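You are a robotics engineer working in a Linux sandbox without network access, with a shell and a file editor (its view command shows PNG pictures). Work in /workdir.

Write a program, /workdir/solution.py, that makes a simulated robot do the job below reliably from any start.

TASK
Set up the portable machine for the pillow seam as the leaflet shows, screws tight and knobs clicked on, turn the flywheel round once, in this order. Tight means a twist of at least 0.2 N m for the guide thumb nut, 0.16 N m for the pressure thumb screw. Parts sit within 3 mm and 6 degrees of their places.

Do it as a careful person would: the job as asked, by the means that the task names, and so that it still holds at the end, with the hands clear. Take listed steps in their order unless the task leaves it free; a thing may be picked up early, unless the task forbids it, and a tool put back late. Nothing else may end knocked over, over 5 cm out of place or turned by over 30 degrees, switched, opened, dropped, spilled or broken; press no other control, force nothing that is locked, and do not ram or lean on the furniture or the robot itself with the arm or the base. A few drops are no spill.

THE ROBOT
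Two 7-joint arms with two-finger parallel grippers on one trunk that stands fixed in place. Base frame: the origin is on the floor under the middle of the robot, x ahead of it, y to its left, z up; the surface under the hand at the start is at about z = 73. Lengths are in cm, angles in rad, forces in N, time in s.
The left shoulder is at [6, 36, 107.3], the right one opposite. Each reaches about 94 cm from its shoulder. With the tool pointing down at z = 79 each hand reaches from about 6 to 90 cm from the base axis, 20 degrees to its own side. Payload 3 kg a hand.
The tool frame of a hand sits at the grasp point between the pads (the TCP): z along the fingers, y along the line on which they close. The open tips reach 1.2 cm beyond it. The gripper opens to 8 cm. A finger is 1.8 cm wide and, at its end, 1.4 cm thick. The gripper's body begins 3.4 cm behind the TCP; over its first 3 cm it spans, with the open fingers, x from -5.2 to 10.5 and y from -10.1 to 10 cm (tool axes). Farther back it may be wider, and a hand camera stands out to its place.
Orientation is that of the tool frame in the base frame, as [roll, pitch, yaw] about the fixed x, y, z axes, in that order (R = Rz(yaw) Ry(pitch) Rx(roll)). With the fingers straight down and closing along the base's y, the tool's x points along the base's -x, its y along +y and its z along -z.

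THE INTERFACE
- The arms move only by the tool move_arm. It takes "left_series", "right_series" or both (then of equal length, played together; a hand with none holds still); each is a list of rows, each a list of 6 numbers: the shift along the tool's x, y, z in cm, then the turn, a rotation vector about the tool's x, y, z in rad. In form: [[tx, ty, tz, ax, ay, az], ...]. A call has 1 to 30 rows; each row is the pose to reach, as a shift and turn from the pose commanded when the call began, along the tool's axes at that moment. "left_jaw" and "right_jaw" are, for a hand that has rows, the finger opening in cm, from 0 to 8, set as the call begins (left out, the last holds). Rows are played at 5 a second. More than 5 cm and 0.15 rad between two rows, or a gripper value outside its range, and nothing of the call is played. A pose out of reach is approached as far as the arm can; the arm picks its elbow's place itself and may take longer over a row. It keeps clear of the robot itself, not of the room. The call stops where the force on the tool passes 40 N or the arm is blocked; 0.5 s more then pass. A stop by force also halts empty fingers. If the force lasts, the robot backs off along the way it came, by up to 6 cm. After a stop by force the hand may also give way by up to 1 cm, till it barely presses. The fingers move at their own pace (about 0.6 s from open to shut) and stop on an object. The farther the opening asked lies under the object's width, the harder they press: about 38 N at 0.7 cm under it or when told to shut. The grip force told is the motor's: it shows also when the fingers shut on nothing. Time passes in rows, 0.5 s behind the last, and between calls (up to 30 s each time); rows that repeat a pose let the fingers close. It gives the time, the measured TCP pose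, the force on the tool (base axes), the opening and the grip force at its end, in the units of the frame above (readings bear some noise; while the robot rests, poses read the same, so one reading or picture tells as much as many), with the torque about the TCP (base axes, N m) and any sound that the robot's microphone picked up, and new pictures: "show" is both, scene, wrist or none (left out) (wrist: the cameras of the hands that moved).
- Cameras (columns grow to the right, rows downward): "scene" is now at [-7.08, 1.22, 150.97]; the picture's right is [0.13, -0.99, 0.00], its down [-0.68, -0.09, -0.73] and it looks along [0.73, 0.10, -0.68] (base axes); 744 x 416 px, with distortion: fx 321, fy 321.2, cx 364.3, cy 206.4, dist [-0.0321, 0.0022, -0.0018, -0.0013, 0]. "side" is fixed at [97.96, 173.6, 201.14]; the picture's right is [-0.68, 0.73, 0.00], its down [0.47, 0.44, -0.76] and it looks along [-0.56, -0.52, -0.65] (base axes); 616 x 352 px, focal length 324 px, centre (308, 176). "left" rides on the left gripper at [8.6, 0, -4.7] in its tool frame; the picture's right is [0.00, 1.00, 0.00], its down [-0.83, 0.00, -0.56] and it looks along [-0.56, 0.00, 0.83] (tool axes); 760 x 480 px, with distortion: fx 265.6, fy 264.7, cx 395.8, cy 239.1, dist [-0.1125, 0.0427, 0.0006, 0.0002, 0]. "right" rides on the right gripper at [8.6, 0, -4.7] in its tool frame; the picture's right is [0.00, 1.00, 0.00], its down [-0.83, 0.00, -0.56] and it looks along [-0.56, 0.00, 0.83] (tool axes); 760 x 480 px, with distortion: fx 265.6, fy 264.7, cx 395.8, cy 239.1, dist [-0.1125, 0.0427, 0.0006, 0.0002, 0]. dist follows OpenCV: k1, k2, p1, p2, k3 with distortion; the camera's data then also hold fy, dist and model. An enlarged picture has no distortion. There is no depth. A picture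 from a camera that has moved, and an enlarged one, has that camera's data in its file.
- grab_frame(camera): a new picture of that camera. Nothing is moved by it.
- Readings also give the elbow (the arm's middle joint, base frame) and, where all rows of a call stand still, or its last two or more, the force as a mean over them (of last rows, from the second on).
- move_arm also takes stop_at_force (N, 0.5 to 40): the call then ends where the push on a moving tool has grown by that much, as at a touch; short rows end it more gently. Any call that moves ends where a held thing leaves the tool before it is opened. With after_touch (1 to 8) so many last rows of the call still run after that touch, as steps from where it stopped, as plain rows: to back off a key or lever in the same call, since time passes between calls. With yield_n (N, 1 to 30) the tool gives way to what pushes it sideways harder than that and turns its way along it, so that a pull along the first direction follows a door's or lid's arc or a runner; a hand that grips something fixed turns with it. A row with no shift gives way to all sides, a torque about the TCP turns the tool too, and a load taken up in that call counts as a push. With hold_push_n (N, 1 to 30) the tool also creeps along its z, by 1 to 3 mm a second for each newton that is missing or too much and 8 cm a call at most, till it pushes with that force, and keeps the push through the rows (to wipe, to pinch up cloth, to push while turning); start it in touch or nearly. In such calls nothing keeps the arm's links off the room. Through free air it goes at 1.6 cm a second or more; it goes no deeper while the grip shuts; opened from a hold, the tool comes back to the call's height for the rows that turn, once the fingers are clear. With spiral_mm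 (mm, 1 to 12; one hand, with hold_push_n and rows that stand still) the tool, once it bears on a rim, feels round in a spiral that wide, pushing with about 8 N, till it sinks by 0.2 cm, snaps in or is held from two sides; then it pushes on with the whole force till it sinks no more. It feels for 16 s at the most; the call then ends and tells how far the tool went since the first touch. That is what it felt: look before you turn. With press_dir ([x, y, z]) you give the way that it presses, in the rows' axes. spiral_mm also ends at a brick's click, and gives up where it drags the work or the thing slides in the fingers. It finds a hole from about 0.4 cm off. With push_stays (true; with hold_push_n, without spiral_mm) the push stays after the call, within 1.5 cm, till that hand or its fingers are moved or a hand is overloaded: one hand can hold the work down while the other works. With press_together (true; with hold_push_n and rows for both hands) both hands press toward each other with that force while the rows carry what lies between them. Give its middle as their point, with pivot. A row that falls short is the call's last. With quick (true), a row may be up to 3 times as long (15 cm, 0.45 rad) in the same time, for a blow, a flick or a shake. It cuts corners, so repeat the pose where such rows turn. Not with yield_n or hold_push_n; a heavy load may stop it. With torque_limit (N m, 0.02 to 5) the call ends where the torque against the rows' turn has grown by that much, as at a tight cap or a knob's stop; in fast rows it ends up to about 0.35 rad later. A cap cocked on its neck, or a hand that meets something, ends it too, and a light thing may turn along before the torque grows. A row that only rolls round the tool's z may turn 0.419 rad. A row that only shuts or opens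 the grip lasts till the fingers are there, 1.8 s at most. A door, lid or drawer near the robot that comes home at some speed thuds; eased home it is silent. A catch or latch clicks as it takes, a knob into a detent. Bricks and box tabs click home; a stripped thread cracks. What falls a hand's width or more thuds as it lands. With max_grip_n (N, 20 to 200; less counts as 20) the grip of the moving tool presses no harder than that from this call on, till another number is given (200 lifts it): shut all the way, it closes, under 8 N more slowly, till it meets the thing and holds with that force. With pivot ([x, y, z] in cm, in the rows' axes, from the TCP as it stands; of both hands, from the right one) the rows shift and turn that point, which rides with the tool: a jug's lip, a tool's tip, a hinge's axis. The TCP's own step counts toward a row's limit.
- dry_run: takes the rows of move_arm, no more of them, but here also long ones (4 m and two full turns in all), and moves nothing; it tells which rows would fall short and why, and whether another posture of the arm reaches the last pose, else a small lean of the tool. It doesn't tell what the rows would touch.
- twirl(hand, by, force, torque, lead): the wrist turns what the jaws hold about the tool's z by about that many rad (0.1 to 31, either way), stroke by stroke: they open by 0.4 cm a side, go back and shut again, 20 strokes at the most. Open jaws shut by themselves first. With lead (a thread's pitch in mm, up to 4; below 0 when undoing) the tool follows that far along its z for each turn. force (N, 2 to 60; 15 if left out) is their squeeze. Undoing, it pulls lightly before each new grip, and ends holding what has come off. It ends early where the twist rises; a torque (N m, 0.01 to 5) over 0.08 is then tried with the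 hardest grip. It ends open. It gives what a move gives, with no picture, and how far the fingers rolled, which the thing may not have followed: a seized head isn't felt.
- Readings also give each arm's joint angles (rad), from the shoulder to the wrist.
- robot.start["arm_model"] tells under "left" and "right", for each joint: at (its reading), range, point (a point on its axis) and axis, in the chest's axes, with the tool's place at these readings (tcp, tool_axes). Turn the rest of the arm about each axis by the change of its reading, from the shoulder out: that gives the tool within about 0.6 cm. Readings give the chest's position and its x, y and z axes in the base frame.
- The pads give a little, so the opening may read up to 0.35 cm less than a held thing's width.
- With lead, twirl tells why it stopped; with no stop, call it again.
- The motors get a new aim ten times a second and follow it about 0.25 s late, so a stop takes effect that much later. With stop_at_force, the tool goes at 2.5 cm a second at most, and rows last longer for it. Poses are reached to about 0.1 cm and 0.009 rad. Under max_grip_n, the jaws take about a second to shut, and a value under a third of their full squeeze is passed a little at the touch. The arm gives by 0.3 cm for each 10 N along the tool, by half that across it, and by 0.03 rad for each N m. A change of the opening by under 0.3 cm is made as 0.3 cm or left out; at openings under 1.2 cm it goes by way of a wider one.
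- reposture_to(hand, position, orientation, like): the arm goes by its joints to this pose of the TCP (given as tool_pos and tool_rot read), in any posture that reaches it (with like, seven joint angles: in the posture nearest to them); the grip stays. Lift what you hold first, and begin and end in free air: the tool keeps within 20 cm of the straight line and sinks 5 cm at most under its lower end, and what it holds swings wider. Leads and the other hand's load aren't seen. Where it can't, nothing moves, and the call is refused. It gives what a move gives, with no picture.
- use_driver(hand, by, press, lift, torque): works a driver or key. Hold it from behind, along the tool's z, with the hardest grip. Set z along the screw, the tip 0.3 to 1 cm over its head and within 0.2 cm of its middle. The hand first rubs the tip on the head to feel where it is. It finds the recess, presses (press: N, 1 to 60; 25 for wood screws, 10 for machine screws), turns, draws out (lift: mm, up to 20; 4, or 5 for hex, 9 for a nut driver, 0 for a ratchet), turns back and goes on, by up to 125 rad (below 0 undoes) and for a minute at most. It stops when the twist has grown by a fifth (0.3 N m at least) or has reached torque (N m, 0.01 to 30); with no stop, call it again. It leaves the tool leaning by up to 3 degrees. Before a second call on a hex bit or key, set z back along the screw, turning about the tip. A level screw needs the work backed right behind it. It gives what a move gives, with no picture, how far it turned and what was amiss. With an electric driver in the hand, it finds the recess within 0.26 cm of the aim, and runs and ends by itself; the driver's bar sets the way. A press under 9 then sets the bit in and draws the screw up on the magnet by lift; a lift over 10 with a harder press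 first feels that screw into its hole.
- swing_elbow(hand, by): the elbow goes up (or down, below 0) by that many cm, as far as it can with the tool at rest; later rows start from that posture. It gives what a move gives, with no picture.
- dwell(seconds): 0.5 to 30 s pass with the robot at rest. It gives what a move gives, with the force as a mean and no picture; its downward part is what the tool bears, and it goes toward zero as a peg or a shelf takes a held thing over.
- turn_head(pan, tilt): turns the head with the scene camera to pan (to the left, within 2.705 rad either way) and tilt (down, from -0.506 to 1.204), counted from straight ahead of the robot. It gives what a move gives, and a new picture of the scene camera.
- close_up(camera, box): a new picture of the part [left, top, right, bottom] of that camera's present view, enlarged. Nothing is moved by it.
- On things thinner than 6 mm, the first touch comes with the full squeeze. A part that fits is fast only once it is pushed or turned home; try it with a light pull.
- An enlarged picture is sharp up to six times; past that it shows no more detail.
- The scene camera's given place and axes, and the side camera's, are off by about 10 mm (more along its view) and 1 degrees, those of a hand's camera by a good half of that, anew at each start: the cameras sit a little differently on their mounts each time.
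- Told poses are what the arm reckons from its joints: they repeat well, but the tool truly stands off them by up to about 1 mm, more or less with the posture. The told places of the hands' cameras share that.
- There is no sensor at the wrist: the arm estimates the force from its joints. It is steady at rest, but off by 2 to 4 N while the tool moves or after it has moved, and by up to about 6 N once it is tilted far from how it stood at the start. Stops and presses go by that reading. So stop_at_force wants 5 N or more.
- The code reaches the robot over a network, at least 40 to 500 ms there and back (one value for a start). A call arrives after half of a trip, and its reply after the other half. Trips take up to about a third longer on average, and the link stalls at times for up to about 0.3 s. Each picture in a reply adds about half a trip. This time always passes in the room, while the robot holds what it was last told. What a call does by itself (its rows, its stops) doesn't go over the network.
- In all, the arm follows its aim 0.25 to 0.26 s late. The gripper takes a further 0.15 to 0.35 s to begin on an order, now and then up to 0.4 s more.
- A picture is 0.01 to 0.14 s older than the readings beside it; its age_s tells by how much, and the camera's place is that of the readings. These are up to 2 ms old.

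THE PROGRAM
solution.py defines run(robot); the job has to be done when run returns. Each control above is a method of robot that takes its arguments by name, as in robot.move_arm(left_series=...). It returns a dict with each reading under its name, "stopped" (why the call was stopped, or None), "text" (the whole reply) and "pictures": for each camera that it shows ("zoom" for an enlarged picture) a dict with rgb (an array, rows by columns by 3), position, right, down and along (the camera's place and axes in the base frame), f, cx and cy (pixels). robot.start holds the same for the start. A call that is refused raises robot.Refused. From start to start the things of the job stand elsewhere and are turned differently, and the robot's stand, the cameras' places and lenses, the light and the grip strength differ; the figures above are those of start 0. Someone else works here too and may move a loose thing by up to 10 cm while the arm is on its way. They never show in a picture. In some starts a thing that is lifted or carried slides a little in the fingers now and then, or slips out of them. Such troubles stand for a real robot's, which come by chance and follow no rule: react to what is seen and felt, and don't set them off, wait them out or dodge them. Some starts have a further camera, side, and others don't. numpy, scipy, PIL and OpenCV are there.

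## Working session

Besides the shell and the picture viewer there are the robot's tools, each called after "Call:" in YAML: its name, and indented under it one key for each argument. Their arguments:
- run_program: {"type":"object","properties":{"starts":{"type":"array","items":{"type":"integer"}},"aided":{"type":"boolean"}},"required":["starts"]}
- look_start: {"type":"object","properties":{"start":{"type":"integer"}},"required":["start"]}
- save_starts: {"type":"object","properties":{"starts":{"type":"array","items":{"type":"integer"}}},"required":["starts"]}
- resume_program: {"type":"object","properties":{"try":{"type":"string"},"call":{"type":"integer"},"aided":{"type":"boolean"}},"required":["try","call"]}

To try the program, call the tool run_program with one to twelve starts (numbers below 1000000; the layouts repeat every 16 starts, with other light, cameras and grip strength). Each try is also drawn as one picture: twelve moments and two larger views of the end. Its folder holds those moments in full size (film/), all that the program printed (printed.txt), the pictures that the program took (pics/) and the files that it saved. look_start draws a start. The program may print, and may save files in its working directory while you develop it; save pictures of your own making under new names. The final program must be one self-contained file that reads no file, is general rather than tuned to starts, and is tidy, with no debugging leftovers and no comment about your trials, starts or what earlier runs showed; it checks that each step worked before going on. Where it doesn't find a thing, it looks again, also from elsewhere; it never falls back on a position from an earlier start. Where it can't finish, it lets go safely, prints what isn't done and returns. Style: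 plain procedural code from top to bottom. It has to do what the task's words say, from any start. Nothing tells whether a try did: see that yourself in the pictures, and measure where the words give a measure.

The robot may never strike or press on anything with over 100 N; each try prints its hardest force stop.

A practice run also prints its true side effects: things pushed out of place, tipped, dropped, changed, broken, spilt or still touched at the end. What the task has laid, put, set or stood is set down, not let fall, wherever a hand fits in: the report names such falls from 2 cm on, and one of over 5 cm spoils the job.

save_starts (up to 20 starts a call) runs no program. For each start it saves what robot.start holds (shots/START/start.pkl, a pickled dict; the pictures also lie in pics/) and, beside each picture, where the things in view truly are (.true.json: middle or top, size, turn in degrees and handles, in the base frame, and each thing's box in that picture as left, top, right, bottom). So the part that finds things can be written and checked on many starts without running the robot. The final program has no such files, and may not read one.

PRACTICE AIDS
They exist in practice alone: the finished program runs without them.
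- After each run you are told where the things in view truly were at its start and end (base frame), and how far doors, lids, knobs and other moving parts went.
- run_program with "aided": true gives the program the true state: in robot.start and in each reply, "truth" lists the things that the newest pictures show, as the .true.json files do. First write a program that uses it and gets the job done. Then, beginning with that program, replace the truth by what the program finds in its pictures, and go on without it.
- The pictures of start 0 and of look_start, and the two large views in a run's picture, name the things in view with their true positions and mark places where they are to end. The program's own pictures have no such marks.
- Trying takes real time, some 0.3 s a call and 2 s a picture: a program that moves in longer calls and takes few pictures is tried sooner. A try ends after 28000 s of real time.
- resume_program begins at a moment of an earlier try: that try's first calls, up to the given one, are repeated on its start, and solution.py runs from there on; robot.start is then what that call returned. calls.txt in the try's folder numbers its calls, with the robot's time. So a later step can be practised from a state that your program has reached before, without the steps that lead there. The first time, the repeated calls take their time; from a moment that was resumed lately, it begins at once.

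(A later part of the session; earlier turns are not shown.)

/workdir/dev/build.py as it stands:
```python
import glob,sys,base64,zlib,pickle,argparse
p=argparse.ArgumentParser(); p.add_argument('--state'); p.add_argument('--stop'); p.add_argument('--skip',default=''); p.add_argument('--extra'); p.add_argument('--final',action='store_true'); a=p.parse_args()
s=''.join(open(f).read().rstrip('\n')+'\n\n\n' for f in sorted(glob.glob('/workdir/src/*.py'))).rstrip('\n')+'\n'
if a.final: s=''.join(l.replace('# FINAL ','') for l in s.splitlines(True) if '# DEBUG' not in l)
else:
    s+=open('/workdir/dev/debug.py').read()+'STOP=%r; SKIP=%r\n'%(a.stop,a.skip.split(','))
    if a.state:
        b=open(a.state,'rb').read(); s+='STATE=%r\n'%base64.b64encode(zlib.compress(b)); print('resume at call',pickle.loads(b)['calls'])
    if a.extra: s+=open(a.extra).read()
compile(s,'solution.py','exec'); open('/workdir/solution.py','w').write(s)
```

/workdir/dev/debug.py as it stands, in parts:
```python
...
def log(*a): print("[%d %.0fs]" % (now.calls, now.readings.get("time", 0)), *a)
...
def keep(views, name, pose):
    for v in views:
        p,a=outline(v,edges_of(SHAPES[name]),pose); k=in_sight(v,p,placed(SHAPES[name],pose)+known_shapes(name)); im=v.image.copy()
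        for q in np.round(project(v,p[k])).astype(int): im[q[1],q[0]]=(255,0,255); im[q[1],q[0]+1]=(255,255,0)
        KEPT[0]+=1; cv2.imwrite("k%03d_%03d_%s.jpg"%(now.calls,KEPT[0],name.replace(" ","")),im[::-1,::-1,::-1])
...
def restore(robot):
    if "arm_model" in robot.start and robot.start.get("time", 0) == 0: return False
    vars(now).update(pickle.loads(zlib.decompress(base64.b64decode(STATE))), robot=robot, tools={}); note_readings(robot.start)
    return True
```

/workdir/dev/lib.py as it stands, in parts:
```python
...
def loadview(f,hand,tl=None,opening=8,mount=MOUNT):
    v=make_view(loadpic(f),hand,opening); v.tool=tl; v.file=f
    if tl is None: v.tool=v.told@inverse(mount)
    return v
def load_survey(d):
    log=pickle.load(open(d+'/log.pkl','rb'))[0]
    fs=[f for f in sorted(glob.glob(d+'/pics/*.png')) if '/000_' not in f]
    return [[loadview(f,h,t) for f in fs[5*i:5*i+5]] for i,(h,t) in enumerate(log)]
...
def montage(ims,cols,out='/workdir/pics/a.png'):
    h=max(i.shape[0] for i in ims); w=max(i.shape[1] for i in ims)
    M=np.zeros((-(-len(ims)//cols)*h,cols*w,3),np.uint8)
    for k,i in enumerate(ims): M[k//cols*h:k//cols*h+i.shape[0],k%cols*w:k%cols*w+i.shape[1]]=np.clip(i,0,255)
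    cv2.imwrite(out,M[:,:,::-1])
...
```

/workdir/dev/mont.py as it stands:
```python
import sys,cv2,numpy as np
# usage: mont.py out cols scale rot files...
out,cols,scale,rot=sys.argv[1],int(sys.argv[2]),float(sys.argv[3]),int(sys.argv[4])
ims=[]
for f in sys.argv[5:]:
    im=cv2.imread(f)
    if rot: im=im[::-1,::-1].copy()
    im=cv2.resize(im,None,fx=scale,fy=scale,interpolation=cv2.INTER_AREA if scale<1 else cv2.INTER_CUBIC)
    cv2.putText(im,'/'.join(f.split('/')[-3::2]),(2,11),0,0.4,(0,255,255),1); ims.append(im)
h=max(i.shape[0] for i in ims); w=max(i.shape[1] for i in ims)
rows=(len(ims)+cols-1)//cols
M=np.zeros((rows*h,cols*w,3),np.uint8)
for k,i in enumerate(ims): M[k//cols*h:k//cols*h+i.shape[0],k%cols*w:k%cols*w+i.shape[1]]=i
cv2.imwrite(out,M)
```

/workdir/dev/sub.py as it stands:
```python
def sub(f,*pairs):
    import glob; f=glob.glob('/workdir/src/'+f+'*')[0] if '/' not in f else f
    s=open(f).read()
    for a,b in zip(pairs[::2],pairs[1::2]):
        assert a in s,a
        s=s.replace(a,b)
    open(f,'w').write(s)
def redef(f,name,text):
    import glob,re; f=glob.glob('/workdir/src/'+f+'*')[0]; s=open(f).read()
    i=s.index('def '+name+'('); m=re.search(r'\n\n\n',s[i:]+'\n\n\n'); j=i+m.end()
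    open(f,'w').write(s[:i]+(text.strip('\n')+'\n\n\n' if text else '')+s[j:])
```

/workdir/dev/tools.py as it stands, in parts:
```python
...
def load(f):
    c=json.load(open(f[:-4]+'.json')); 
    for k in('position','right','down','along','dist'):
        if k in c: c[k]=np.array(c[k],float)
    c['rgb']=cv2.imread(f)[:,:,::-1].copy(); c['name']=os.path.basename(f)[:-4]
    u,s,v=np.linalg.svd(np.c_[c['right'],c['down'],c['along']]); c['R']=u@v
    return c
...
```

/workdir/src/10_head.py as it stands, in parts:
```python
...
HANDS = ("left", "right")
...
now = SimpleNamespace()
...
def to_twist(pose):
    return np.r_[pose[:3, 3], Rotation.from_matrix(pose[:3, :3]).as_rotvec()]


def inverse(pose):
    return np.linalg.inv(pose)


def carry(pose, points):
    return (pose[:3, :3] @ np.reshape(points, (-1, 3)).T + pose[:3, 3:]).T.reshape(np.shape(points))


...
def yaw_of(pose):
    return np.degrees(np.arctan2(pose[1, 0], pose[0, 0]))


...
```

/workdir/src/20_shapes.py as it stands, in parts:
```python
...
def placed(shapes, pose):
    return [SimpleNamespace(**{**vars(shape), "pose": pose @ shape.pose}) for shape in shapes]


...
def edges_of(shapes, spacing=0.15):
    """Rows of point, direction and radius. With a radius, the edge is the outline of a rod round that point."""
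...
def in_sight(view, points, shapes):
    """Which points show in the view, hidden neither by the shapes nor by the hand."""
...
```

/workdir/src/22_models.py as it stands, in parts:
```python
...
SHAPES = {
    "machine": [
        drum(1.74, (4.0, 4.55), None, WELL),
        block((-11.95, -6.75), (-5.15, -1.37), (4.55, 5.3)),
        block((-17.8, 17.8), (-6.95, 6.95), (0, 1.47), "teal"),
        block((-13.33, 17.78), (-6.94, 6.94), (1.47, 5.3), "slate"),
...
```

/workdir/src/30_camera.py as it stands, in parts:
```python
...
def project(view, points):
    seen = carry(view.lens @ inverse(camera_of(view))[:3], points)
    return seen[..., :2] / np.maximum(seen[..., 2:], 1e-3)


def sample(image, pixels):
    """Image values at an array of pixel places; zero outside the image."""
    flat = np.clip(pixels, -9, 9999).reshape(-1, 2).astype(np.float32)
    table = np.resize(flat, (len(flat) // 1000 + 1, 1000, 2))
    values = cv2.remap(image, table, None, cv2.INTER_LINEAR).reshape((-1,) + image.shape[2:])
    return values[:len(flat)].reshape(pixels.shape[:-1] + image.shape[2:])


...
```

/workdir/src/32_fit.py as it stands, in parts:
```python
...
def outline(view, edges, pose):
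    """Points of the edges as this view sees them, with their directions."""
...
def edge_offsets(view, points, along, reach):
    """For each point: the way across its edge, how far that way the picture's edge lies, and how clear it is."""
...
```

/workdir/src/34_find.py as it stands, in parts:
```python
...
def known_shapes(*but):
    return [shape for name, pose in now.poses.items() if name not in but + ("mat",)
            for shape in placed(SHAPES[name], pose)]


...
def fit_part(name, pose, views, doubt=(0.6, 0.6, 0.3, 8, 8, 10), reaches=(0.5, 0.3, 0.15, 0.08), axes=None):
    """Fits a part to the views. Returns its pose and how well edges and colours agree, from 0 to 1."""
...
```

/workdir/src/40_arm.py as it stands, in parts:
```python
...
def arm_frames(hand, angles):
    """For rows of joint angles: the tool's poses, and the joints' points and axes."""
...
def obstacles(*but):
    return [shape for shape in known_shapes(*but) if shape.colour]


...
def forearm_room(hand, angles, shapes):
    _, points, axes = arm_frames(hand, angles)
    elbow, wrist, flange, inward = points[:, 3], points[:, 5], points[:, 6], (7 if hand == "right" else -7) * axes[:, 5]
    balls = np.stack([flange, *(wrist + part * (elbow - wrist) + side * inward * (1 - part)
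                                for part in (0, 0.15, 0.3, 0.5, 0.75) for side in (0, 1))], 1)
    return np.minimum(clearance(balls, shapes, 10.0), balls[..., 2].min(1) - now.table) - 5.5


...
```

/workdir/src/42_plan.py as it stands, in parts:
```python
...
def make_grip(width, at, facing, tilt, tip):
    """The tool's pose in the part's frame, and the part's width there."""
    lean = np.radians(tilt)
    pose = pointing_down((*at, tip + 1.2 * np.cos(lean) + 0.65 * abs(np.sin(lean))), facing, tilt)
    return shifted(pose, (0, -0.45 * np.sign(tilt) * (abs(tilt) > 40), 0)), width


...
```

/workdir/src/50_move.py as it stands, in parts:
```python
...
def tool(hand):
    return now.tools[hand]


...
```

```bash
cd /workdir && cut -c1-190 runs/021_start8/printed.txt | head -75
```

```text
[151 202s] ===== plate
[151 202s] plan plate l(64,29) y-0 t31 m2.4 l(63,13) y0 t31 m1.9 True
[156 214s] seen 0.94 [ 0.05  0.05 -0.05] ERR [ 0.04  0.09 -0.  ] tilt 0/0
[158 218s] seen 0.93 [-0.02 -0.02  0.03] ERR [0.02 0.07 0.02] tilt 0/0
[160 221s] seen 0.91 [-0.01 -0.    0.01] ERR [0.01 0.07 0.04] tilt 0/0
[164 228s] gripped 5.52 5.6
[166 230s] in hand 0.59 [ 0.   -0.07  0.01  0.    0.67  0.  ] ERR [ 0.14 -0.14 -0.03] tilt 1/0
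[170 239s] in hand 0.63 [ 0.01 -0.08 -0.01 -0.    0.    0.  ] ERR [ 0.11 -0.25 -0.05] tilt 0/1
[170 239s] machine 0.78 [ 0.05  0.16 -0.09  0.03 -0.01 -0.44] ERR [-0.13  0.06 -0.1 ] yaw 0.1
[172 242s] in hand 0.64 [ 0.   -0.05 -0.   -0.   -0.01  0.  ] ERR [ 0.03 -0.22 -0.07] tilt 0/1
[172 242s] machine 0.70 [ 0.01  0.03 -0.02  0.04 -0.    0.09] ERR [-0.1   0.05 -0.12] yaw 0.1
[174 247s] in hand 0.60 [-0.01 -0.05  0.01 -0.   -0.01  0.  ] ERR [ 0.1  -0.37 -0.07] tilt 0/0
[174 247s] machine 0.70 [ 0.   -0.    0.    0.02  0.    0.03] ERR [-0.1   0.05 -0.11] yaw 0.2
[175 249s] turn left [-0.03  0.04 -0.01 -0.13  0.1  -0.25]
[179 254s] stopped stopped in row 5 (left hand): the force on the tool changed by as much as was asked; the commanded pose now lies on the row's line, as far along as the tool got [-0.2, -2.
[179 254s] lowered [-0.02  0.    0.3 ] [-0.2, -2.6, -0.1] ERR [ 0.03 -0.3  -0.06] tilt 0/0
[184 259s] SEATED plate 0.36 [-0.3  -0.08  0.14  0.38 -3.38  0.24] true [-0.36 -0.15  0.25] yaw 0 tilt 4
[184 259s] ===== cover
[184 259s] plan cover l(57,40) y-0 t0 m6.7 l(61,30) y45 t0 m8.1 False
[188 271s] seen 0.92 [ 0.02 -0.06 -0.01] ERR [ 0.01  0.01 -0.08] tilt 0/0
[190 275s] seen 0.02 [-0.    0.    0.01] ERR [ 0.91  4.91 -0.07] tilt 0/0
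[190 275s] SETBACK the cover is not where it was
[207 289s] again cover 0.89 ERR [ 0.03  0.04 -0.04] tilt 0/0
[207 289s] plan cover l(56,35) y180 t34 m5.7 l(63,13) y0 t34 m3.8 True
[210 298s] seen 0.85 [-0.02 -0.06 -0.09] ERR [ 0.01 -0.02 -0.13] tilt 0/0
[212 302s] seen 0.92 [0.03 0.   0.07] ERR [ 0.04 -0.01 -0.06] tilt 0/0
[214 306s] seen 0.10 [-0.  0. -0.] ERR [ 0.04 -0.11 -0.37] tilt 0/15
[214 306s] SETBACK the cover is not where it was
[231 325s] again cover 0.91 ERR [ 0.06  0.06 -0.03] tilt 0/0
[231 325s] plan cover l(56,35) y180 t34 m5.7 l(63,13) y0 t34 m3.8 True
[234 334s] seen 0.85 [-0.03 -0.06 -0.1 ] ERR [ 0.02  0.   -0.14] tilt 0/0
[236 338s] seen 0.93 [0.04 0.01 0.08] ERR [ 0.06  0.01 -0.06] tilt 0/0
[238 341s] seen 0.23 [-0.  0. -0.] ERR [-0.04 -0.09 -0.16] tilt 0/6
[238 341s] SETBACK the cover is not where it was
[255 360s] again cover 0.90 ERR [ 0.01  0.03 -0.04] tilt 0/0
[255 360s] plan cover l(56,35) y180 t34 m5.7 l(63,13) y0 t34 m3.8 True
[258 369s] seen 0.84 [-0.02 -0.06 -0.11] ERR [-0.01 -0.02 -0.14] tilt 0/0
[260 373s] seen 0.92 [0.04 0.01 0.08] ERR [ 0.03 -0.01 -0.06] tilt 0/0
[262 377s] seen 0.11 [-0.  0. -0.] ERR [-0.07 -0.31 -0.56] tilt 0/20
[262 377s] SETBACK the cover is not where it was
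[279 396s] again cover 0.91 ERR [-0.03  0.11 -0.11] tilt 0/0
[279 396s] plan cover l(56,35) y-180 t34 m5.6 l(63,13) y0 t34 m3.8 True
[282 405s] seen 0.85 [-0.06 -0.08 -0.04] ERR [-0.09  0.02 -0.15] tilt 0/0
[284 409s] seen 0.92 [0.05 0.02 0.09] ERR [-0.04  0.04 -0.06] tilt 0/0
[286 412s] seen 0.17 [0. 0. 0.] ERR [-0.03 -0.06 -0.26] tilt 0/10
[286 412s] SETBACK the cover is not where it was
[303 431s] again cover 0.90 ERR [-0.03  0.03 -0.17] tilt 0/0
[303 431s] ===== guide
[303 431s] plan guide l(75,28) y-90 t0 m6.4 l(62,53) y-90 t0 m7.2 False
[306 440s] seen 0.76 [ 0.08 -0.01  0.  ] ERR [ 0.05 -0.05  0.04] tilt 0/0
[308 445s] seen 0.73 [0.01 0.01 0.02] ERR [ 0.06 -0.03  0.06] tilt 0/0
[310 448s] seen 0.84 [ 0.01 -0.02 -0.05] ERR [ 0.07 -0.05  0.01] tilt 0/0
[311 450s] !! move_arm None ['the left forearm leant on something, up to 5 N']
[312 451s] !! move_arm None ['the left forearm leant on something, up to 4 N']
[314 455s] gripped 2.76 2.72
[316 456s] in hand 0.67 [-0.08  0.12 -0.03 -0.    1.02  0.  ] ERR [ 0.02 -0.    0.1 ] tilt 1/0
[320 465s] in hand 0.66 [-0.    0.    0.    0.    0.04 -0.  ] ERR [0.04 0.07 0.09] tilt 1/0
[322 469s] lowered [ 0.05 -0.15 -0.06] [-0.1, -1.0, 1.1] ERR [ 0.16 -0.06  0.05] tilt 0/1
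[323 471s] plan guide l(62,53) y0 t22 m7.6 l(61,8) y0 t22 m4.1 True
[327 480s] seen 0.80 [-0.09 -0.11 -0.05] ERR [ 0.01 -0.01  0.05] tilt 0/0
[329 484s] seen 0.44 [ 0.08 -0.01 -0.09] ERR [ 0.1  -0.02 -0.03] tilt 0/0
[331 488s] seen 0.23 [-0.03 -0.02  0.03] ERR [ 0.07 -0.04 -0.  ] tilt 0/0
[331 488s] SETBACK the guide is not where it was
[348 504s] again guide 0.89 ERR [ 0.07 -0.07  0.  ] tilt 0/0
[348 504s] plan guide l(62,53) y-0 t22 m7.5 l(61,8) y0 t22 m4.1 True
[351 511s] seen 0.79 [ 0.08  0.09 -0.09] ERR [ 0.15  0.02 -0.08] tilt 0/0
[353 515s] seen 0.41 [-0.03 -0.03  0.04] ERR [ 0.12 -0.01 -0.05] tilt 0/0
[355 518s] seen 0.23 [-0.06 -0.02  0.05] ERR [ 0.06 -0.04  0.  ] tilt 0/0
[355 518s] SETBACK the guide is not where it was
[372 534s] again guide 0.85 ERR [ 0.05 -0.07  0.1 ] tilt 0/0
[372 534s] plan guide l(62,53) y-0 t22 m7.6 l(61,8) y0 t22 m4.1 True
[375 540s] seen 0.79 [ 0.1   0.09 -0.17] ERR [ 0.15  0.02 -0.07] tilt 0/0
[377 544s] seen 0.48 [-0.01 -0.03  0.01] ERR [ 0.14 -0.01 -0.05] tilt 0/0
[379 548s] seen 0.25 [-0.03 -0.02  0.02] ERR [ 0.11 -0.03 -0.03] tilt 0/0
[379 548s] SETBACK the guide is not where it was
```

View /workdir/runs/021_start8/film.png

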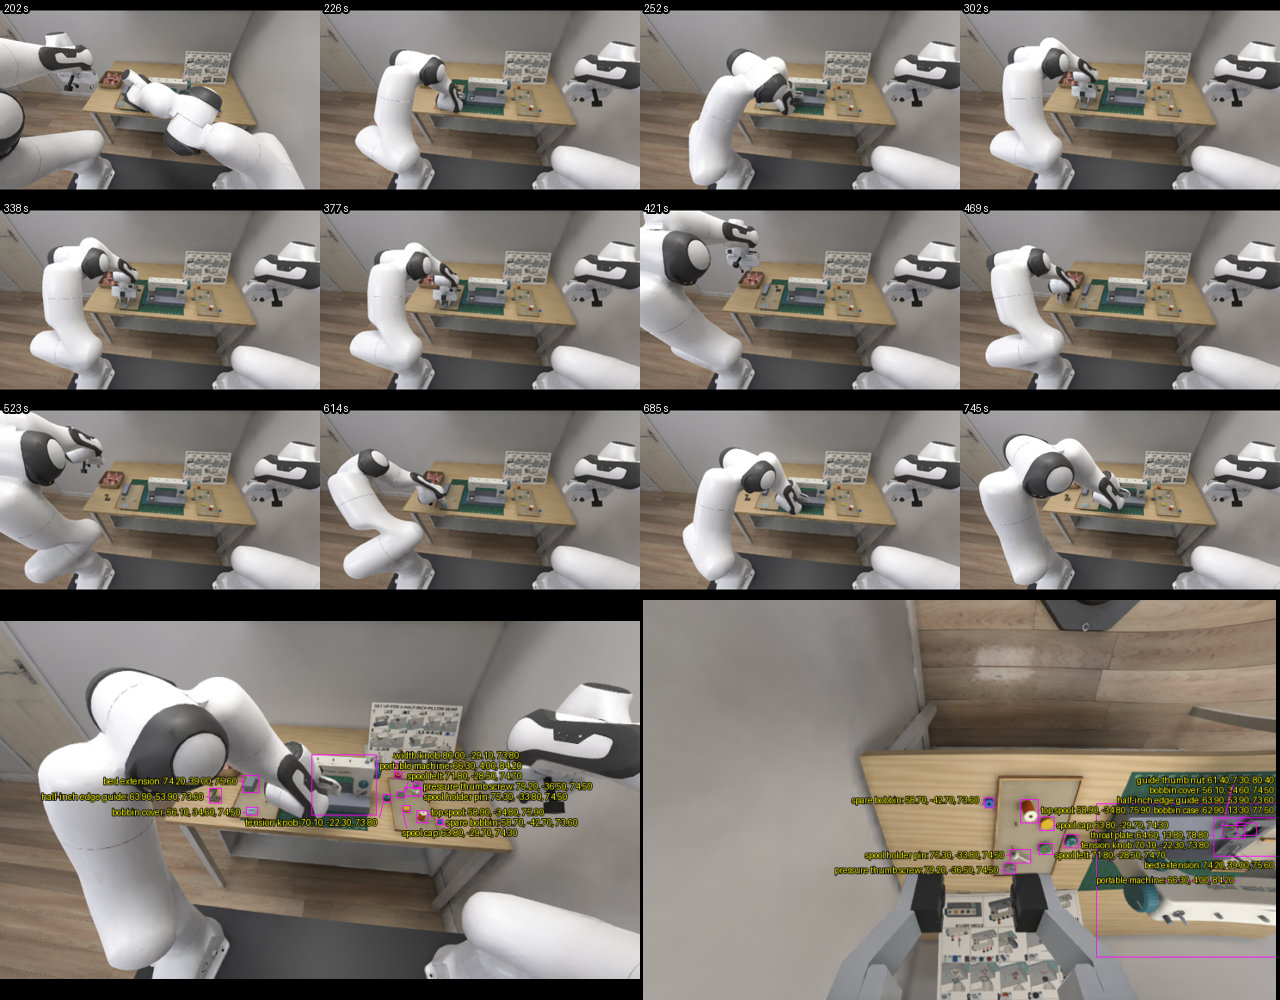

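```bash
cd /workdir && ls runs/021_start8/ | grep '^k' | head -60 | tr '\n' ' '; R=runs/021_start8; python3 dev/mont.py /tmp/m.png 3 0.7 0 $R/k160*plate* $R/k166*plate* $R/k174*plate* $R/k212*cover* $R/k214*cover* $R/k331*guide*
```

```text
k156_001_plate.jpg k158_002_plate.jpg k160_003_plate.jpg k166_004_plate.jpg k170_005_plate.jpg k170_006_machine.jpg k172_007_plate.jpg k172_008_machine.jpg k172_009_machine.jpg k174_010_plate.jpg k174_011_machine.jpg k174_012_machine.jpg k174_013_machine.jpg k184_014_plate.jpg k184_015_plate.jpg k188_016_cover.jpg k190_017_cover.jpg k210_018_cover.jpg k212_019_cover.jpg k214_020_cover.jpg k234_021_cover.jpg k236_022_cover.jpg k238_023_cover.jpg k258_024_cover.jpg k260_025_cover.jpg k262_026_cover.jpg k282_027_cover.jpg k284_028_cover.jpg k286_029_cover.jpg k306_030_guide.jpg k308_031_guide.jpg k310_032_guide.jpg k316_033_guide.jpg k320_034_guide.jpg k327_035_guide.jpg k329_036_guide.jpg k331_037_guide.jpg k351_038_guide.jpg k353_039_guide.jpg k355_040_guide.jpg k375_041_guide.jpg k377_042_guide.jpg k379_043_guide.jpg k399_044_guide.jpg k401_045_guide.jpg k403_046_guide.jpg k423_047_nut.jpg k425_048_nut.jpg k427_049_nut.jpg k433_050_nut.jpg k437_051_nut.jpg k437_052_machine.jpg k439_053_nut.jpg k439_054_machine.jpg k439_055_machine.jpg k441_056_nut.jpg k441_057_machine.jpg k441_058_machine.jpg k441_059_machine.jpg k448_060_machine.jpg 
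```

View /tmp/m.png

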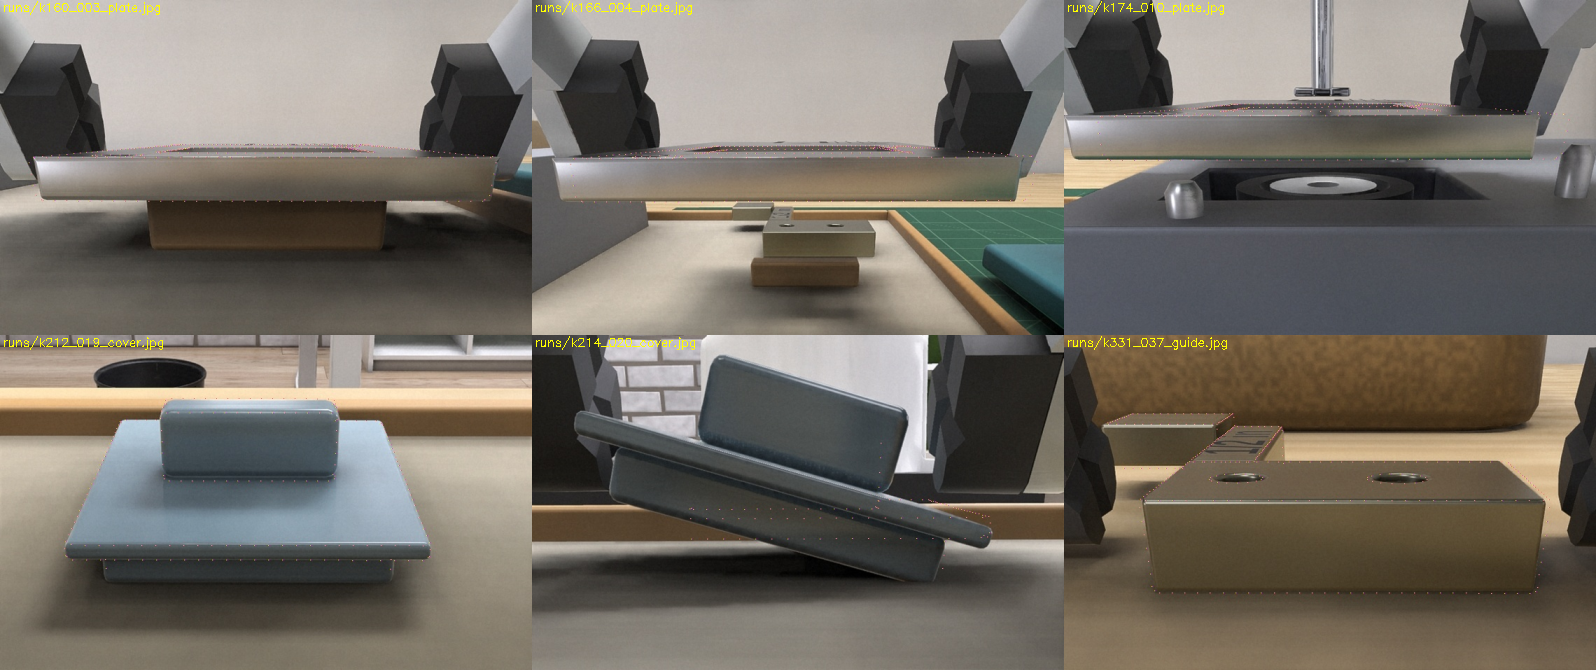

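```bash
cd /workdir && sed -n 1,60p dev/lib.py | cut -c1-260; cat dev/t_cal.py | cut -c1-260; grep -h -E "lowered|in hand|table|SEATED" runs/017_start8/printed.txt | cut -c1-170; sed -n 308,313p runs/021_start8/calls.txt; ls runs/021_start8 | grep -v '^k'
```

```text
import os; os.environ["OPENBLAS_NUM_THREADS"]="1"
import glob,json,pickle,os,sys,time
for f in sorted(glob.glob('/workdir/src/*.py')): exec(compile(open(f).read(),f,'exec'))
np.set_printoptions(precision=3,suppress=True,linewidth=170)
now.mount_error={h:np.eye(4) for h in HANDS}
MOUNT=np.eye(4); MOUNT[:3,:3]=np.c_[[0,1,0],[-.8271,0,-.562],[-.562,0,.8271]]; MOUNT[:3,3]=[8.35,0,-4.55]
def loadpic(f):
    c=json.load(open(f[:-4]+'.json')); c['rgb']=cv2.imread(f)[:,:,::-1].copy(); return c
def loadview(f,hand,tl=None,opening=8,mount=MOUNT):
    v=make_view(loadpic(f),hand,opening); v.tool=tl; v.file=f
    if tl is None: v.tool=v.told@inverse(mount)
    return v
def load_survey(d):
    log=pickle.load(open(d+'/log.pkl','rb'))[0]
    fs=[f for f in sorted(glob.glob(d+'/pics/*.png')) if '/000_' not in f]
    return [[loadview(f,h,t) for f in fs[5*i:5*i+5]] for i,(h,t) in enumerate(log)]
SURVEYS={0:'runs/015_start0',**{s:'runs/016_start%d'%s for s in(1,3,6,9,10,13)}}
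AB={'portable machine':'machine','bobbin case':'case','wound bobbin':'bobbin','throat plate':'plate','bobbin cover':'cover','half-inch edge guide':'guide','guide thumb nut':'nut','bed extension':'extension','width knob':'width knob','tension knob':'tension kno
def truth(s):
    th={}
    for f in glob.glob(f'/workdir/shots/{s%16}/pics/*.true.json'):
        for t in json.load(open(f))['things']: th[AB[t['name']]]=t
    return th
def montage(ims,cols,out='/workdir/pics/a.png'):
    h=max(i.shape[0] for i in ims); w=max(i.shape[1] for i in ims)
    M=np.zeros((-(-len(ims)//cols)*h,cols*w,3),np.uint8)
    for k,i in enumerate(ims): M[k//cols*h:k//cols*h+i.shape[0],k%cols*w:k%cols*w+i.shape[1]]=np.clip(i,0,255)
    cv2.imwrite(out,M[:,:,::-1])
def draw(view,shapes,pose,size=300,others=(),margin=1.25,at=None,rad=None,text=''):
    p,a=outline(view,edges_of(shapes),pose); k=in_sight(view,p,placed(shapes,pose)+list(others)); uv=project(view,p)
    if at is None: c=(uv.min(0)+uv.max(0))/2; r=(uv.max(0)-uv.min(0)).max()/2*margin
    else: c=project(view,np.array(at)); r=rad*view.lens[0,0]/carry(inverse(camera_of(view)),at)[2]
    s=-size/2/r; A=np.array([[s,0,size/2-s*c[0]],[0,s,size/2-s*c[1]]])
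    im=cv2.warpAffine(view.image,A,(size,size),flags=cv2.INTER_CUBIC)
    for q in uv[k]@A[:,:2].T+A[:,2]:
        q=np.round(q).astype(int)
        if 0<=q.min() and q.max()<size: im[q[1],q[0]]=(255,0,255); 
        if 0<=q.min() and q.max()<size-1: im[q[1]+1,q[0]]=(255,255,0)
    if text: cv2.putText(im,text,(2,11),0,.38,(255,255,0))
    return im
def true_pose(t): return frame((*t['centre'][:2],t['centre'][2]-t['size'][2]/2),t['yaw'])
def old_views():
    V=[]
    for f in sorted(glob.glob('runs/005_start5/pics/*zoom.png'))[:-4]: V.append(loadview(f,'left'))
    for f in sorted(glob.glob('runs/006_start5/pics/*zoom.png')): V.append(loadview(f,'left' if int(os.path.basename(f)[:3])<38 else 'right'))
    return V
def stations_of(V):
    S=[]
    for v in V:
        if S and length(S[-1][0].told[:3,3]-v.told[:3,3])<.2: S[-1].append(v)
        else: S.append([v])
    return S
import re
def refine_dims(src,insts,reaches=(.2,.15,.1,.07,.05,.05),view_sigma=.1,fixed=(),tilt=.01,prior=.15):
    """src: model text; insts: list of [pose, views, others]; equal literals are tied"""
    names=[n for n in dict.fromkeys(re.findall(r'\d+\.\d+',src)) if n not in fixed]; x0=np.array([float(n) for n in names]); x=x0.copy()
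    text=lambda x,f='%.7f': re.sub(r'\d+\.\d+',lambda m:f%x[names.index(m[0])] if m[0] in names else m[0],src)
    nd=len(x); nv=sum(len(i[1]) for i in insts); N=nd+6*len(insts)+3*nv; off=np.zeros((nv,3))
    for reach in reaches:
      for it in range(2):
exec(open('dev/lib.py').read())
cal={}
for s,d in SURVEYS.items():
    st=load_survey(d); cl=[]
    for h,S in(('left',st[:5]),('right',st[5:])):
        t=time.time(); c0=calibrate(h,[v[:1] for v in S]); m0=to_twist(now.mount_error[h])
        c=calibrate(h,[v[1:] for v in S]); m=to_twist(now.mount_error[h]); cl.append(c)
        z=c[abs(c[:,2]-73)<.4,2]
        print(s,h,len(c0),len(c),m[:3],np.degrees(m[3:]),'full-tiles',(m0-m)[:3],np.degrees(m0-m)[3:],'z %.2f %.2f %d'%(np.median(z),z.std(),len(z)),(inverse(S[0][0].tool)@camera_of(S[0][0]))[:3,3],'%.0fs'%(time.time()-t))
    cal[s]=(dict(now.mount_error),np.vstack(cl))
pickle.dump(cal,open('dev/cal.pkl','wb'))
[72 51s] table 73.09914197743122 [array([-0.24, -0.19,  0.12,  0.  ,  0.01, -0.  ]), array([-0.24,  0.2 ,  0.34, -0.  ,  0.  , -0.  ])]
[103 136s] in hand 0.92 [-0.03 -0.   -0.01  0.09  0.35 -0.06] ERR [-0.02 -0.1   0.19] tilt 0/0
[107 143s] in hand 0.89 [-0.04 -0.1   0.1   0.06  0.18 -0.02] ERR [-0.15  0.01  0.1 ] tilt 0/0
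[109 145s] in hand 0.90 [-0.01  0.04 -0.03 -0.05  0.02  0.01] ERR [-0.12  0.01  0.1 ] tilt 0/0
[111 149s] in hand 0.90 [-0.    0.01  0.01  0.13 -0.18 -0.09] ERR [-0.12  0.06  0.13] tilt 0/0
[115 155s] lowered [ 0.02 -0.01  0.01] [-2.4, -0.9, 3.0] ERR [-0.14  0.03  0.14] tilt 0/1
[120 159s] SEATED case 0.48 [-0.02  0.09 -0.05  0.17  0.03  0.  ] true [-0.15 -0.14 -0.12] yaw -89 tilt 0
[134 180s] in hand 0.94 [ 0.08 -0.03  0.09 -0.03  0.61  0.02] ERR [-0.16 -0.1   0.16] tilt 1/0
[138 187s] in hand 0.86 [-0.03 -0.04  0.08  0.05  0.53 -0.06] ERR [-0.15  0.14  0.12] tilt 0/1
[140 188s] in hand 0.89 [-0.05  0.   -0.   -0.05 -0.2   0.02] ERR [-0.1   0.09  0.11] tilt 0/1
[142 193s] in hand 0.89 [-0.01 -0.   -0.01 -0.09 -0.04  0.06] ERR [-0.19  0.07  0.14] tilt 0/1
[146 198s] lowered [-0.06 -0.01  0.02] [-1.4, 1.2, 2.3] ERR [-0.11  0.14  0.09] tilt 0/1
[151 202s] SEATED bobbin 0.39 [ 0.09  0.1   0.07  2.53 -2.44  0.02] true [ 0.05 -0.14 -0.08] yaw 269 tilt 0
[163 223s] in hand 0.72 [ 0.02 -0.05 -0.06  1.04  0.46  1.67] ERR [-0.04 -0.11 -0.06] tilt 1/0
[167 232s] in hand 0.76 [ 0.03 -0.04  0.09  0.32  0.02  0.77] ERR [-0.05 -0.19 -0.02] tilt 0/0
[169 234s] in hand 0.77 [ 0.04 -0.   -0.    0.38  0.06  0.68] ERR [-0.08 -0.23 -0.06] tilt 0/1
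308 444.8 s close_up
309 448.0 s move_arm
310 448.1 s close_up
311 450.1 s move_arm
312 451.3 s move_arm
313 452.5 s move_arm
calls.txt
film
film.png
pics
printed.txt
solution.py
state_cover.pkl
state_extension.pkl
state_guide.pkl
state_nut.pkl
state_plate.pkl
```

```bash
cd /workdir && python3 - <<'E'
exec(open('dev/sub.py').read())
sub('dev/debug.py','im[q[1],q[0]]=(255,0,255); im[q[1],q[0]+1]=(255,255,0)','im[q[1]-1:q[1]+2,q[0]-1:q[0]+2]=(255,0,255); im[q[1],q[0]]=(255,255,0)')
E
ls runs/021_start8/pics | head -30 | tr '\n' ' '; cat > dev/t_hand.py <<'E'
exec(open('dev/lib.py').read())
def state(f):
    vars(now).update(pickle.load(open(f,'rb')))
def pic(run,n,hand,op):
    f=glob.glob(f'{run}/pics/{n:03d}_*.png')[0]
    return loadview(f,hand,None,op,now.first[hand].mount)
def over(v,name,pose):
    p,a=outline(v,edges_of(SHAPES[name]),pose); k=in_sight(v,p,placed(SHAPES[name],pose)+known_shapes(name)); im=v.image.copy()
    for q in np.round(project(v,p[k])).astype(int): im[q[1]-1:q[1]+2,q[0]-1:q[0]+2]=(255,0,255); im[q[1],q[0]]=(255,255,0)
    return im[::-1,::-1]
E
R=runs/021_start8; python3 dev/mont.py /tmp/m.png 2 1 0 $R/k170*plate* $R/k174*plate* $R/k433*nut* $R/k441*nut*
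```

```text
177_zoom.json 177_zoom.png 183_zoom.json 183_zoom.png 185_zoom.json 185_zoom.png 187_zoom.json 187_zoom.png 194_zoom.json 194_zoom.png 199_zoom.json 199_zoom.png 201_zoom.json 201_zoom.png 203_zoom.json 203_zoom.png 212_zoom.json 212_zoom.png 214_zoom.json 214_zoom.png 219_zoom.json 219_zoom.png 221_zoom.json 221_zoom.png 227_left.json 227_left.png 228_zoom.json 228_zoom.png 229_zoom.json 229_zoom.png 
```

View /tmp/m.png

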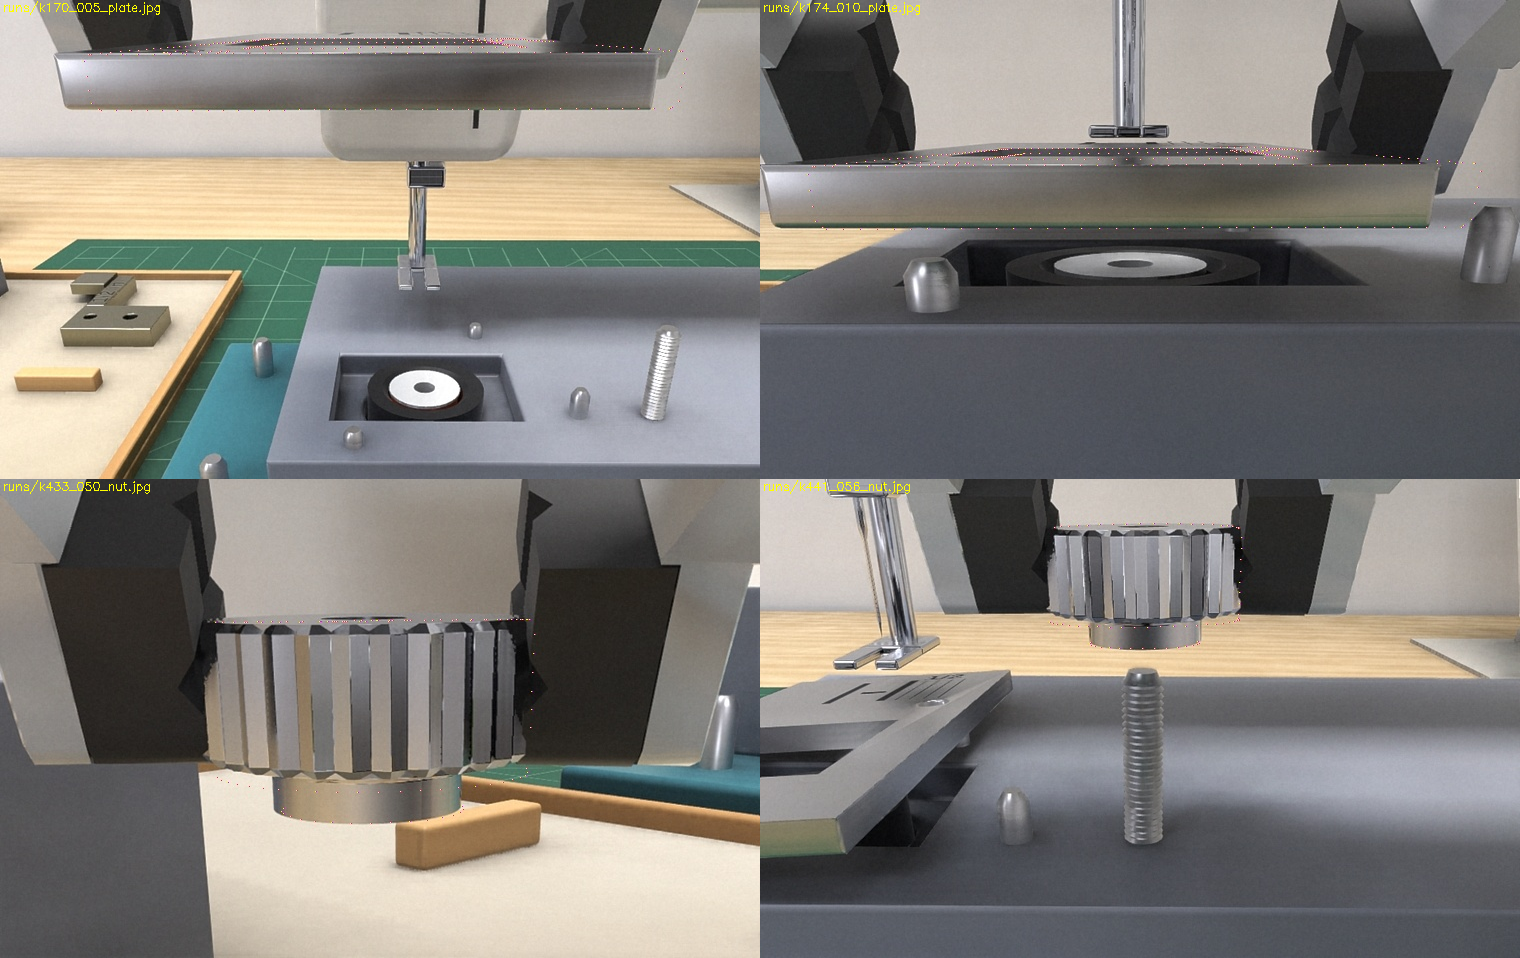

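```bash
cd /workdir && cat > /tmp/t.py <<'E'
exec(open('dev/t_hand.py').read())
R='runs/021_start8'; state(R+'/state_cover.pkl'); now.poses.pop('plate')
g=make_grip(5.6,(0,-1.9),90,31,-0.1)[0]
for n in (187,194,199,201,203):
    v=pic(R,n,'left',5.5); pose=v.tool@inverse(g)
    p,s=fit_part('plate',pose,[v],(0.1,0.1,0.1,.003,3,.003),(0.4,.2,.1,.05),v.tool)
    print(n,s,to_twist(inverse(v.tool)@p@g)*[1,1,1,57,57,57])
    if n==199:
        E=edges_of(SHAPES['plate']); P,A=outline(v,E,pose); k=in_sight(v,P,placed(SHAPES['plate'],pose))
        ac,off,cl,px=edge_offsets(v,P[k],A[k],0.2); ay=ac@v.tool[:3,1]
        for e,a,o,c in list(zip(E[k],ay,off,cl)):
            if abs(a)>0.12: print(e[:6].round(1),'%.2f %.2f %.2f'%(a,o,c),end=' | ')
        montage([over(v,'plate',pose),over(v,'plate',p)],2,'/tmp/m.png')
E
python3 /tmp/t.py | cut -c1-3500
```

```text
187 0.6055315639587897 [ 0.056 -0.02   0.013 -0.     0.462  0.   ]
194 0.6084853094896372 [ 0.032 -0.087  0.088  0.     0.686 -0.   ]
199 0.5896344828986407 [ 0.02   0.007  0.099  0.     0.704 -0.   ]
[-2.8 -5.2  0.   0.   1.   0. ] 0.24 -0.06 0.99 | [ 2.8 -5.2  0.   0.   1.   0. ] 0.26 -0.02 0.13 | [-2.8 -5.3  0.1  0.   0.   1. ] 0.91 0.10 0.99 | [-2.8 -5.3  0.2  0.   0.   1. ] 0.91 0.10 0.99 | [-2.8 -5.3  0.3  0.   0.   1. ] 0.91 0.08 0.99 | [-2.8 -5.3  0.4  0.   0.   1. ] 0.91 0.07 0.93 | [ 2.8 -5.3  0.1  0.   0.   1. ] 0.92 0.12 0.98 | [ 2.8 -5.3  0.2  0.   0.   1. ] 0.92 0.12 0.98 | [ 2.8 -5.3  0.3  0.   0.   1. ] 0.92 0.01 0.99 | [ 2.8 -5.3  0.4  0.   0.   1. ] 0.92 -0.02 0.98 | [ 1.7 -3.3  0.5  0.   1.   0. ] 0.14 0.14 0.99 | [ 1.7 -3.2  0.5  0.   1.   0. ] 0.14 0.14 0.99 | [ 1.7 -3.   0.5  0.   1.   0. ] 0.14 0.15 0.99 | [ 1.7 -2.9  0.5  0.   1.   0. ] 0.14 0.15 0.99 | [ 1.7 -2.7  0.5  0.   1.   0. ] 0.14 0.16 0.99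 | [ 1.7 -2.6  0.5  0.   1.   0. ] 0.14 0.06 0.96 | [ 1.7 -2.4  0.5  0.   1.   0. ] 0.14 0.06 0.98 | [ 1.7 -2.3  0.5  0.   1.   0. ] 0.14 0.06 0.99 | [ 1.7 -2.1  0.5  0.   1.   0. ] 0.14 0.06 0.99 | [ 1.7 -2.   0.5  0.   1.   0. ] 0.14 0.06 0.99 | [ 1.7 -1.8  0.5  0.   1.   0. ] 0.14 0.07 0.99 | [ 1.7 -1.7  0.5  0.   1.   0. ] 0.14 0.07 0.99 | [ 1.7 -1.6  0.5  0.   1.   0. ] 0.14 0.07 0.99 | [ 1.7 -1.4  0.5  0.   1.   0. ] 0.14 0.07 0.99 | [ 1.7 -1.3  0.5  0.   1.   0. ] 0.14 0.07 0.99 | [ 1.7 -1.1  0.5  0.   1.   0. ] 0.14 0.07 0.99 | [ 1.7 -1.   0.5  0.   1.   0. ] 0.14 0.07 0.99 | [ 1.7 -0.8  0.5  0.   1.   0. ] 0.14 0.07 0.99 | [ 1.7 -0.7  0.5  0.   1.   0. ] 0.14 0.07 0.99 | [ 1.7 -0.5  0.5  0.   1.   0. ] 0.14 -0.04 0.99 | [ 1.7 -0.4  0.5  0.   1.   0. ] 0.14 -0.04 1.00 | [ 1.7 -0.2  0.5  0.   1.   0. ] 0.14 -0.04 1.00 | [ 1.7 -0.1  0.5  0.   1.   0. ] 0.14 -0.03 1.00 | [2.2 1.4 0.5 0.2 1.  0. ] 0.38 -0.19 0.99 | [ 1.6  1.6  0.5 -0.2 -1.   0. ] -0.18 0.09 0.99 | [-2.2 -4.8  0.5  0.2 -1.   0. ] -0.22 0.07 1.00 | [-1.6 -4.6  0.5 -0.2  1.   0. ] 0.53 0.07 0.99 | 201 0.5802643198366689 [ 0.039 -0.077  0.084  0.     0.683 -0.   ]
203 0.8727536362558139 [0.023 0.09  0.047 0.    0.075 0.   ]
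```

```bash
cd /workdir && cat > /tmp/t.py <<'E'
exec(open('dev/t_hand.py').read())
def centre(views,gap):
    ys=np.arange(gap-0.8,gap+2.2,0.02); zs=np.arange(-0.6,1.8,0.05)
    def side(sign,shift):
        P=np.stack(np.meshgrid([0.5],sign*ys+shift,zs),-1).reshape(-1,3)
        return np.median([np.log(sample(v.image,project(v,carry(v.tool,P))).mean(-1)+12.) for v in views],0)
    sh=np.arange(-.4,.4,.01); c=[np.corrcoef(side(1,s),side(-1,s))[0,1] for s in sh]
    return '%.2f (%.2f)'%(sh[np.argmax(c)],max(c))
R='runs/021_start8'; state(R+'/state_cover.pkl')
for n,g in ((194,5.5),(203,5.5)): print(n,centre([pic(R,n,'left',g)],g/2))
fs=sorted(glob.glob(R+'/pics/*.png'))
for f in fs[-9:]:
    print(f[-14:],centre([loadview(f,'left',None,2.4,now.first['left'].mount)],1.3))
R='runs/017_start8'
for h in HANDS:
    fs=sorted(glob.glob(R+'/pics/*_%s.png'%h)); V=[loadview(f,h,None,8,now.first[h].mount) for f in fs[:6]]
    print(h,[centre([v],4) for v in V],centre(V,4))
cal=pickle.load(open('dev/cal.pkl','rb'))
for s,d in SURVEYS.items():
    st=load_survey(d); now.mount_error=cal[s][0]
    print(s,centre([v[0] for v in st[:5]],4),centre([v[0] for v in st[5:]],4))
E
python3 /tmp/t.py | cut -c1-500
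```

```text
194 0.06 (0.92)
203 -0.23 (0.72)
s/472_zoom.png 0.02 (0.90)
s/479_zoom.png -0.01 (0.85)
s/483_zoom.png 0.10 (0.94)
s/485_zoom.png 0.11 (0.96)
s/487_zoom.png 0.10 (0.87)
s/495_zoom.png 0.08 (0.87)
s/534_zoom.png 0.09 (0.77)
s/542_zoom.png -0.36 (0.90)
s/544_zoom.png -0.40 (nan)
left ['0.08 (0.90)', '0.07 (0.94)', '0.10 (0.82)', '0.09 (0.79)', '0.09 (0.84)', '0.08 (0.88)'] 0.09 (0.96)
right ['-0.08 (0.84)', '-0.09 (0.84)', '-0.08 (0.92)', '-0.07 (0.80)', '-0.10 (0.77)', '-0.08 (0.92)'] -0.08 (0.96)
0 0.06 (0.91) -0.04 (0.89)
1 0.11 (0.95) -0.06 (0.93)
3 0.05 (0.94) -0.08 (0.95)
6 0.07 (0.91) -0.07 (0.97)
9 0.02 (0.97) 0.00 (0.92)
10 0.05 (0.97) -0.09 (0.92)
13 0.06 (0.98) -0.05 (0.98)
numpy/lib/_function_base_impl.py:3065: RuntimeWarning: invalid value encountered in divide
  c /= stddev[:, None]
```

```bash
cd /workdir && cat > /tmp/t.py <<'E'
exec(open('dev/t_hand.py').read())
from scipy.optimize import minimize
cal=pickle.load(open('dev/cal.pkl','rb'))
P=np.stack(np.meshgrid([0.5],np.r_[np.arange(-6,-3.3,.04),np.arange(3.3,6,.04)],np.arange(-1.2,2.2,.04),indexing='ij'),-1)[0]
ref=None; ims=[]
for s,d in SURVEYS.items():
    st=load_survey(d); now.mount_error=cal[s][0]
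    for S in (st[:5],st[5:]):
        v=S[0][0]; v.image=cv2.GaussianBlur(np.median([x[0].image for x in S],0).astype(np.float32),(0,0),.8)
        f=lambda t:np.log(sample(v.image,project(v,carry(v.tool,P+t))).mean(-1)+12.)
        if ref is None: ref=f(np.array([0,.06,0]))
        r=minimize(lambda t:-np.corrcoef(f(t).ravel(),ref.ravel())[0,1],np.zeros(3),method='Nelder-Mead',options=dict(initial_simplex=np.r_[np.zeros((1,3)),.1*np.eye(3)]))
        print(s,v.hand,r.x.round(2),'%.2f'%-r.fun)
E
python3 /tmp/t.py | cut -c1-500
```

```text
0 left [ 0.    0.06 -0.  ] 1.00
0 right [ 0.09 -0.1  -0.16] 0.89
1 left [ 0.03  0.09 -0.1 ] 0.88
1 right [ 0.09 -0.2  -0.07] 0.91
3 left [ 0.12  0.12 -0.04] 0.94
3 right [ 0.06 -0.18 -0.23] 0.95
6 left [ 0.1   0.1  -0.18] 0.90
6 right [ 0.16 -0.11 -0.07] 0.93
9 left [ 0.12 -0.04 -0.03] 0.94
9 right [-0.05 -0.07 -0.08] 0.92
10 left [ 0.05  0.11 -0.14] 0.94
10 right [ 0.12 -0.16  0.06] 0.88
13 left [-0.01  0.05 -0.11] 0.95
13 right [ 0.19 -0.09 -0.03] 0.95
```

```bash
cd /workdir && cat > /tmp/x.py <<'E'
def run(robot):
    restore(robot)
    print(robot.start["text"][:700])
    q=np.array(now.readings["left_joint angles"]); T,P,A=arm_frames("left",q[None]); print(P[0],A[0], forearm_room("left",q[None],obstacles("guide")))
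    print({k:(v[:3,3],round(yaw_of(v))) for k,v in now.poses.items() if k in("leaflet","machine","basket","extension")})
    robot.turn_head(pan=0.35,tilt=0.65)
    robot.close_up(camera="scene",box=[230,100,510,260])
    try: robot.close_up(camera="side",box=[200,100,420,226])
    except Exception as e: print(e)
E
python3 dev/build.py --state runs/021_start8/state_guide.pkl --extra /tmp/x.py
```

```text
resume at call 303
```

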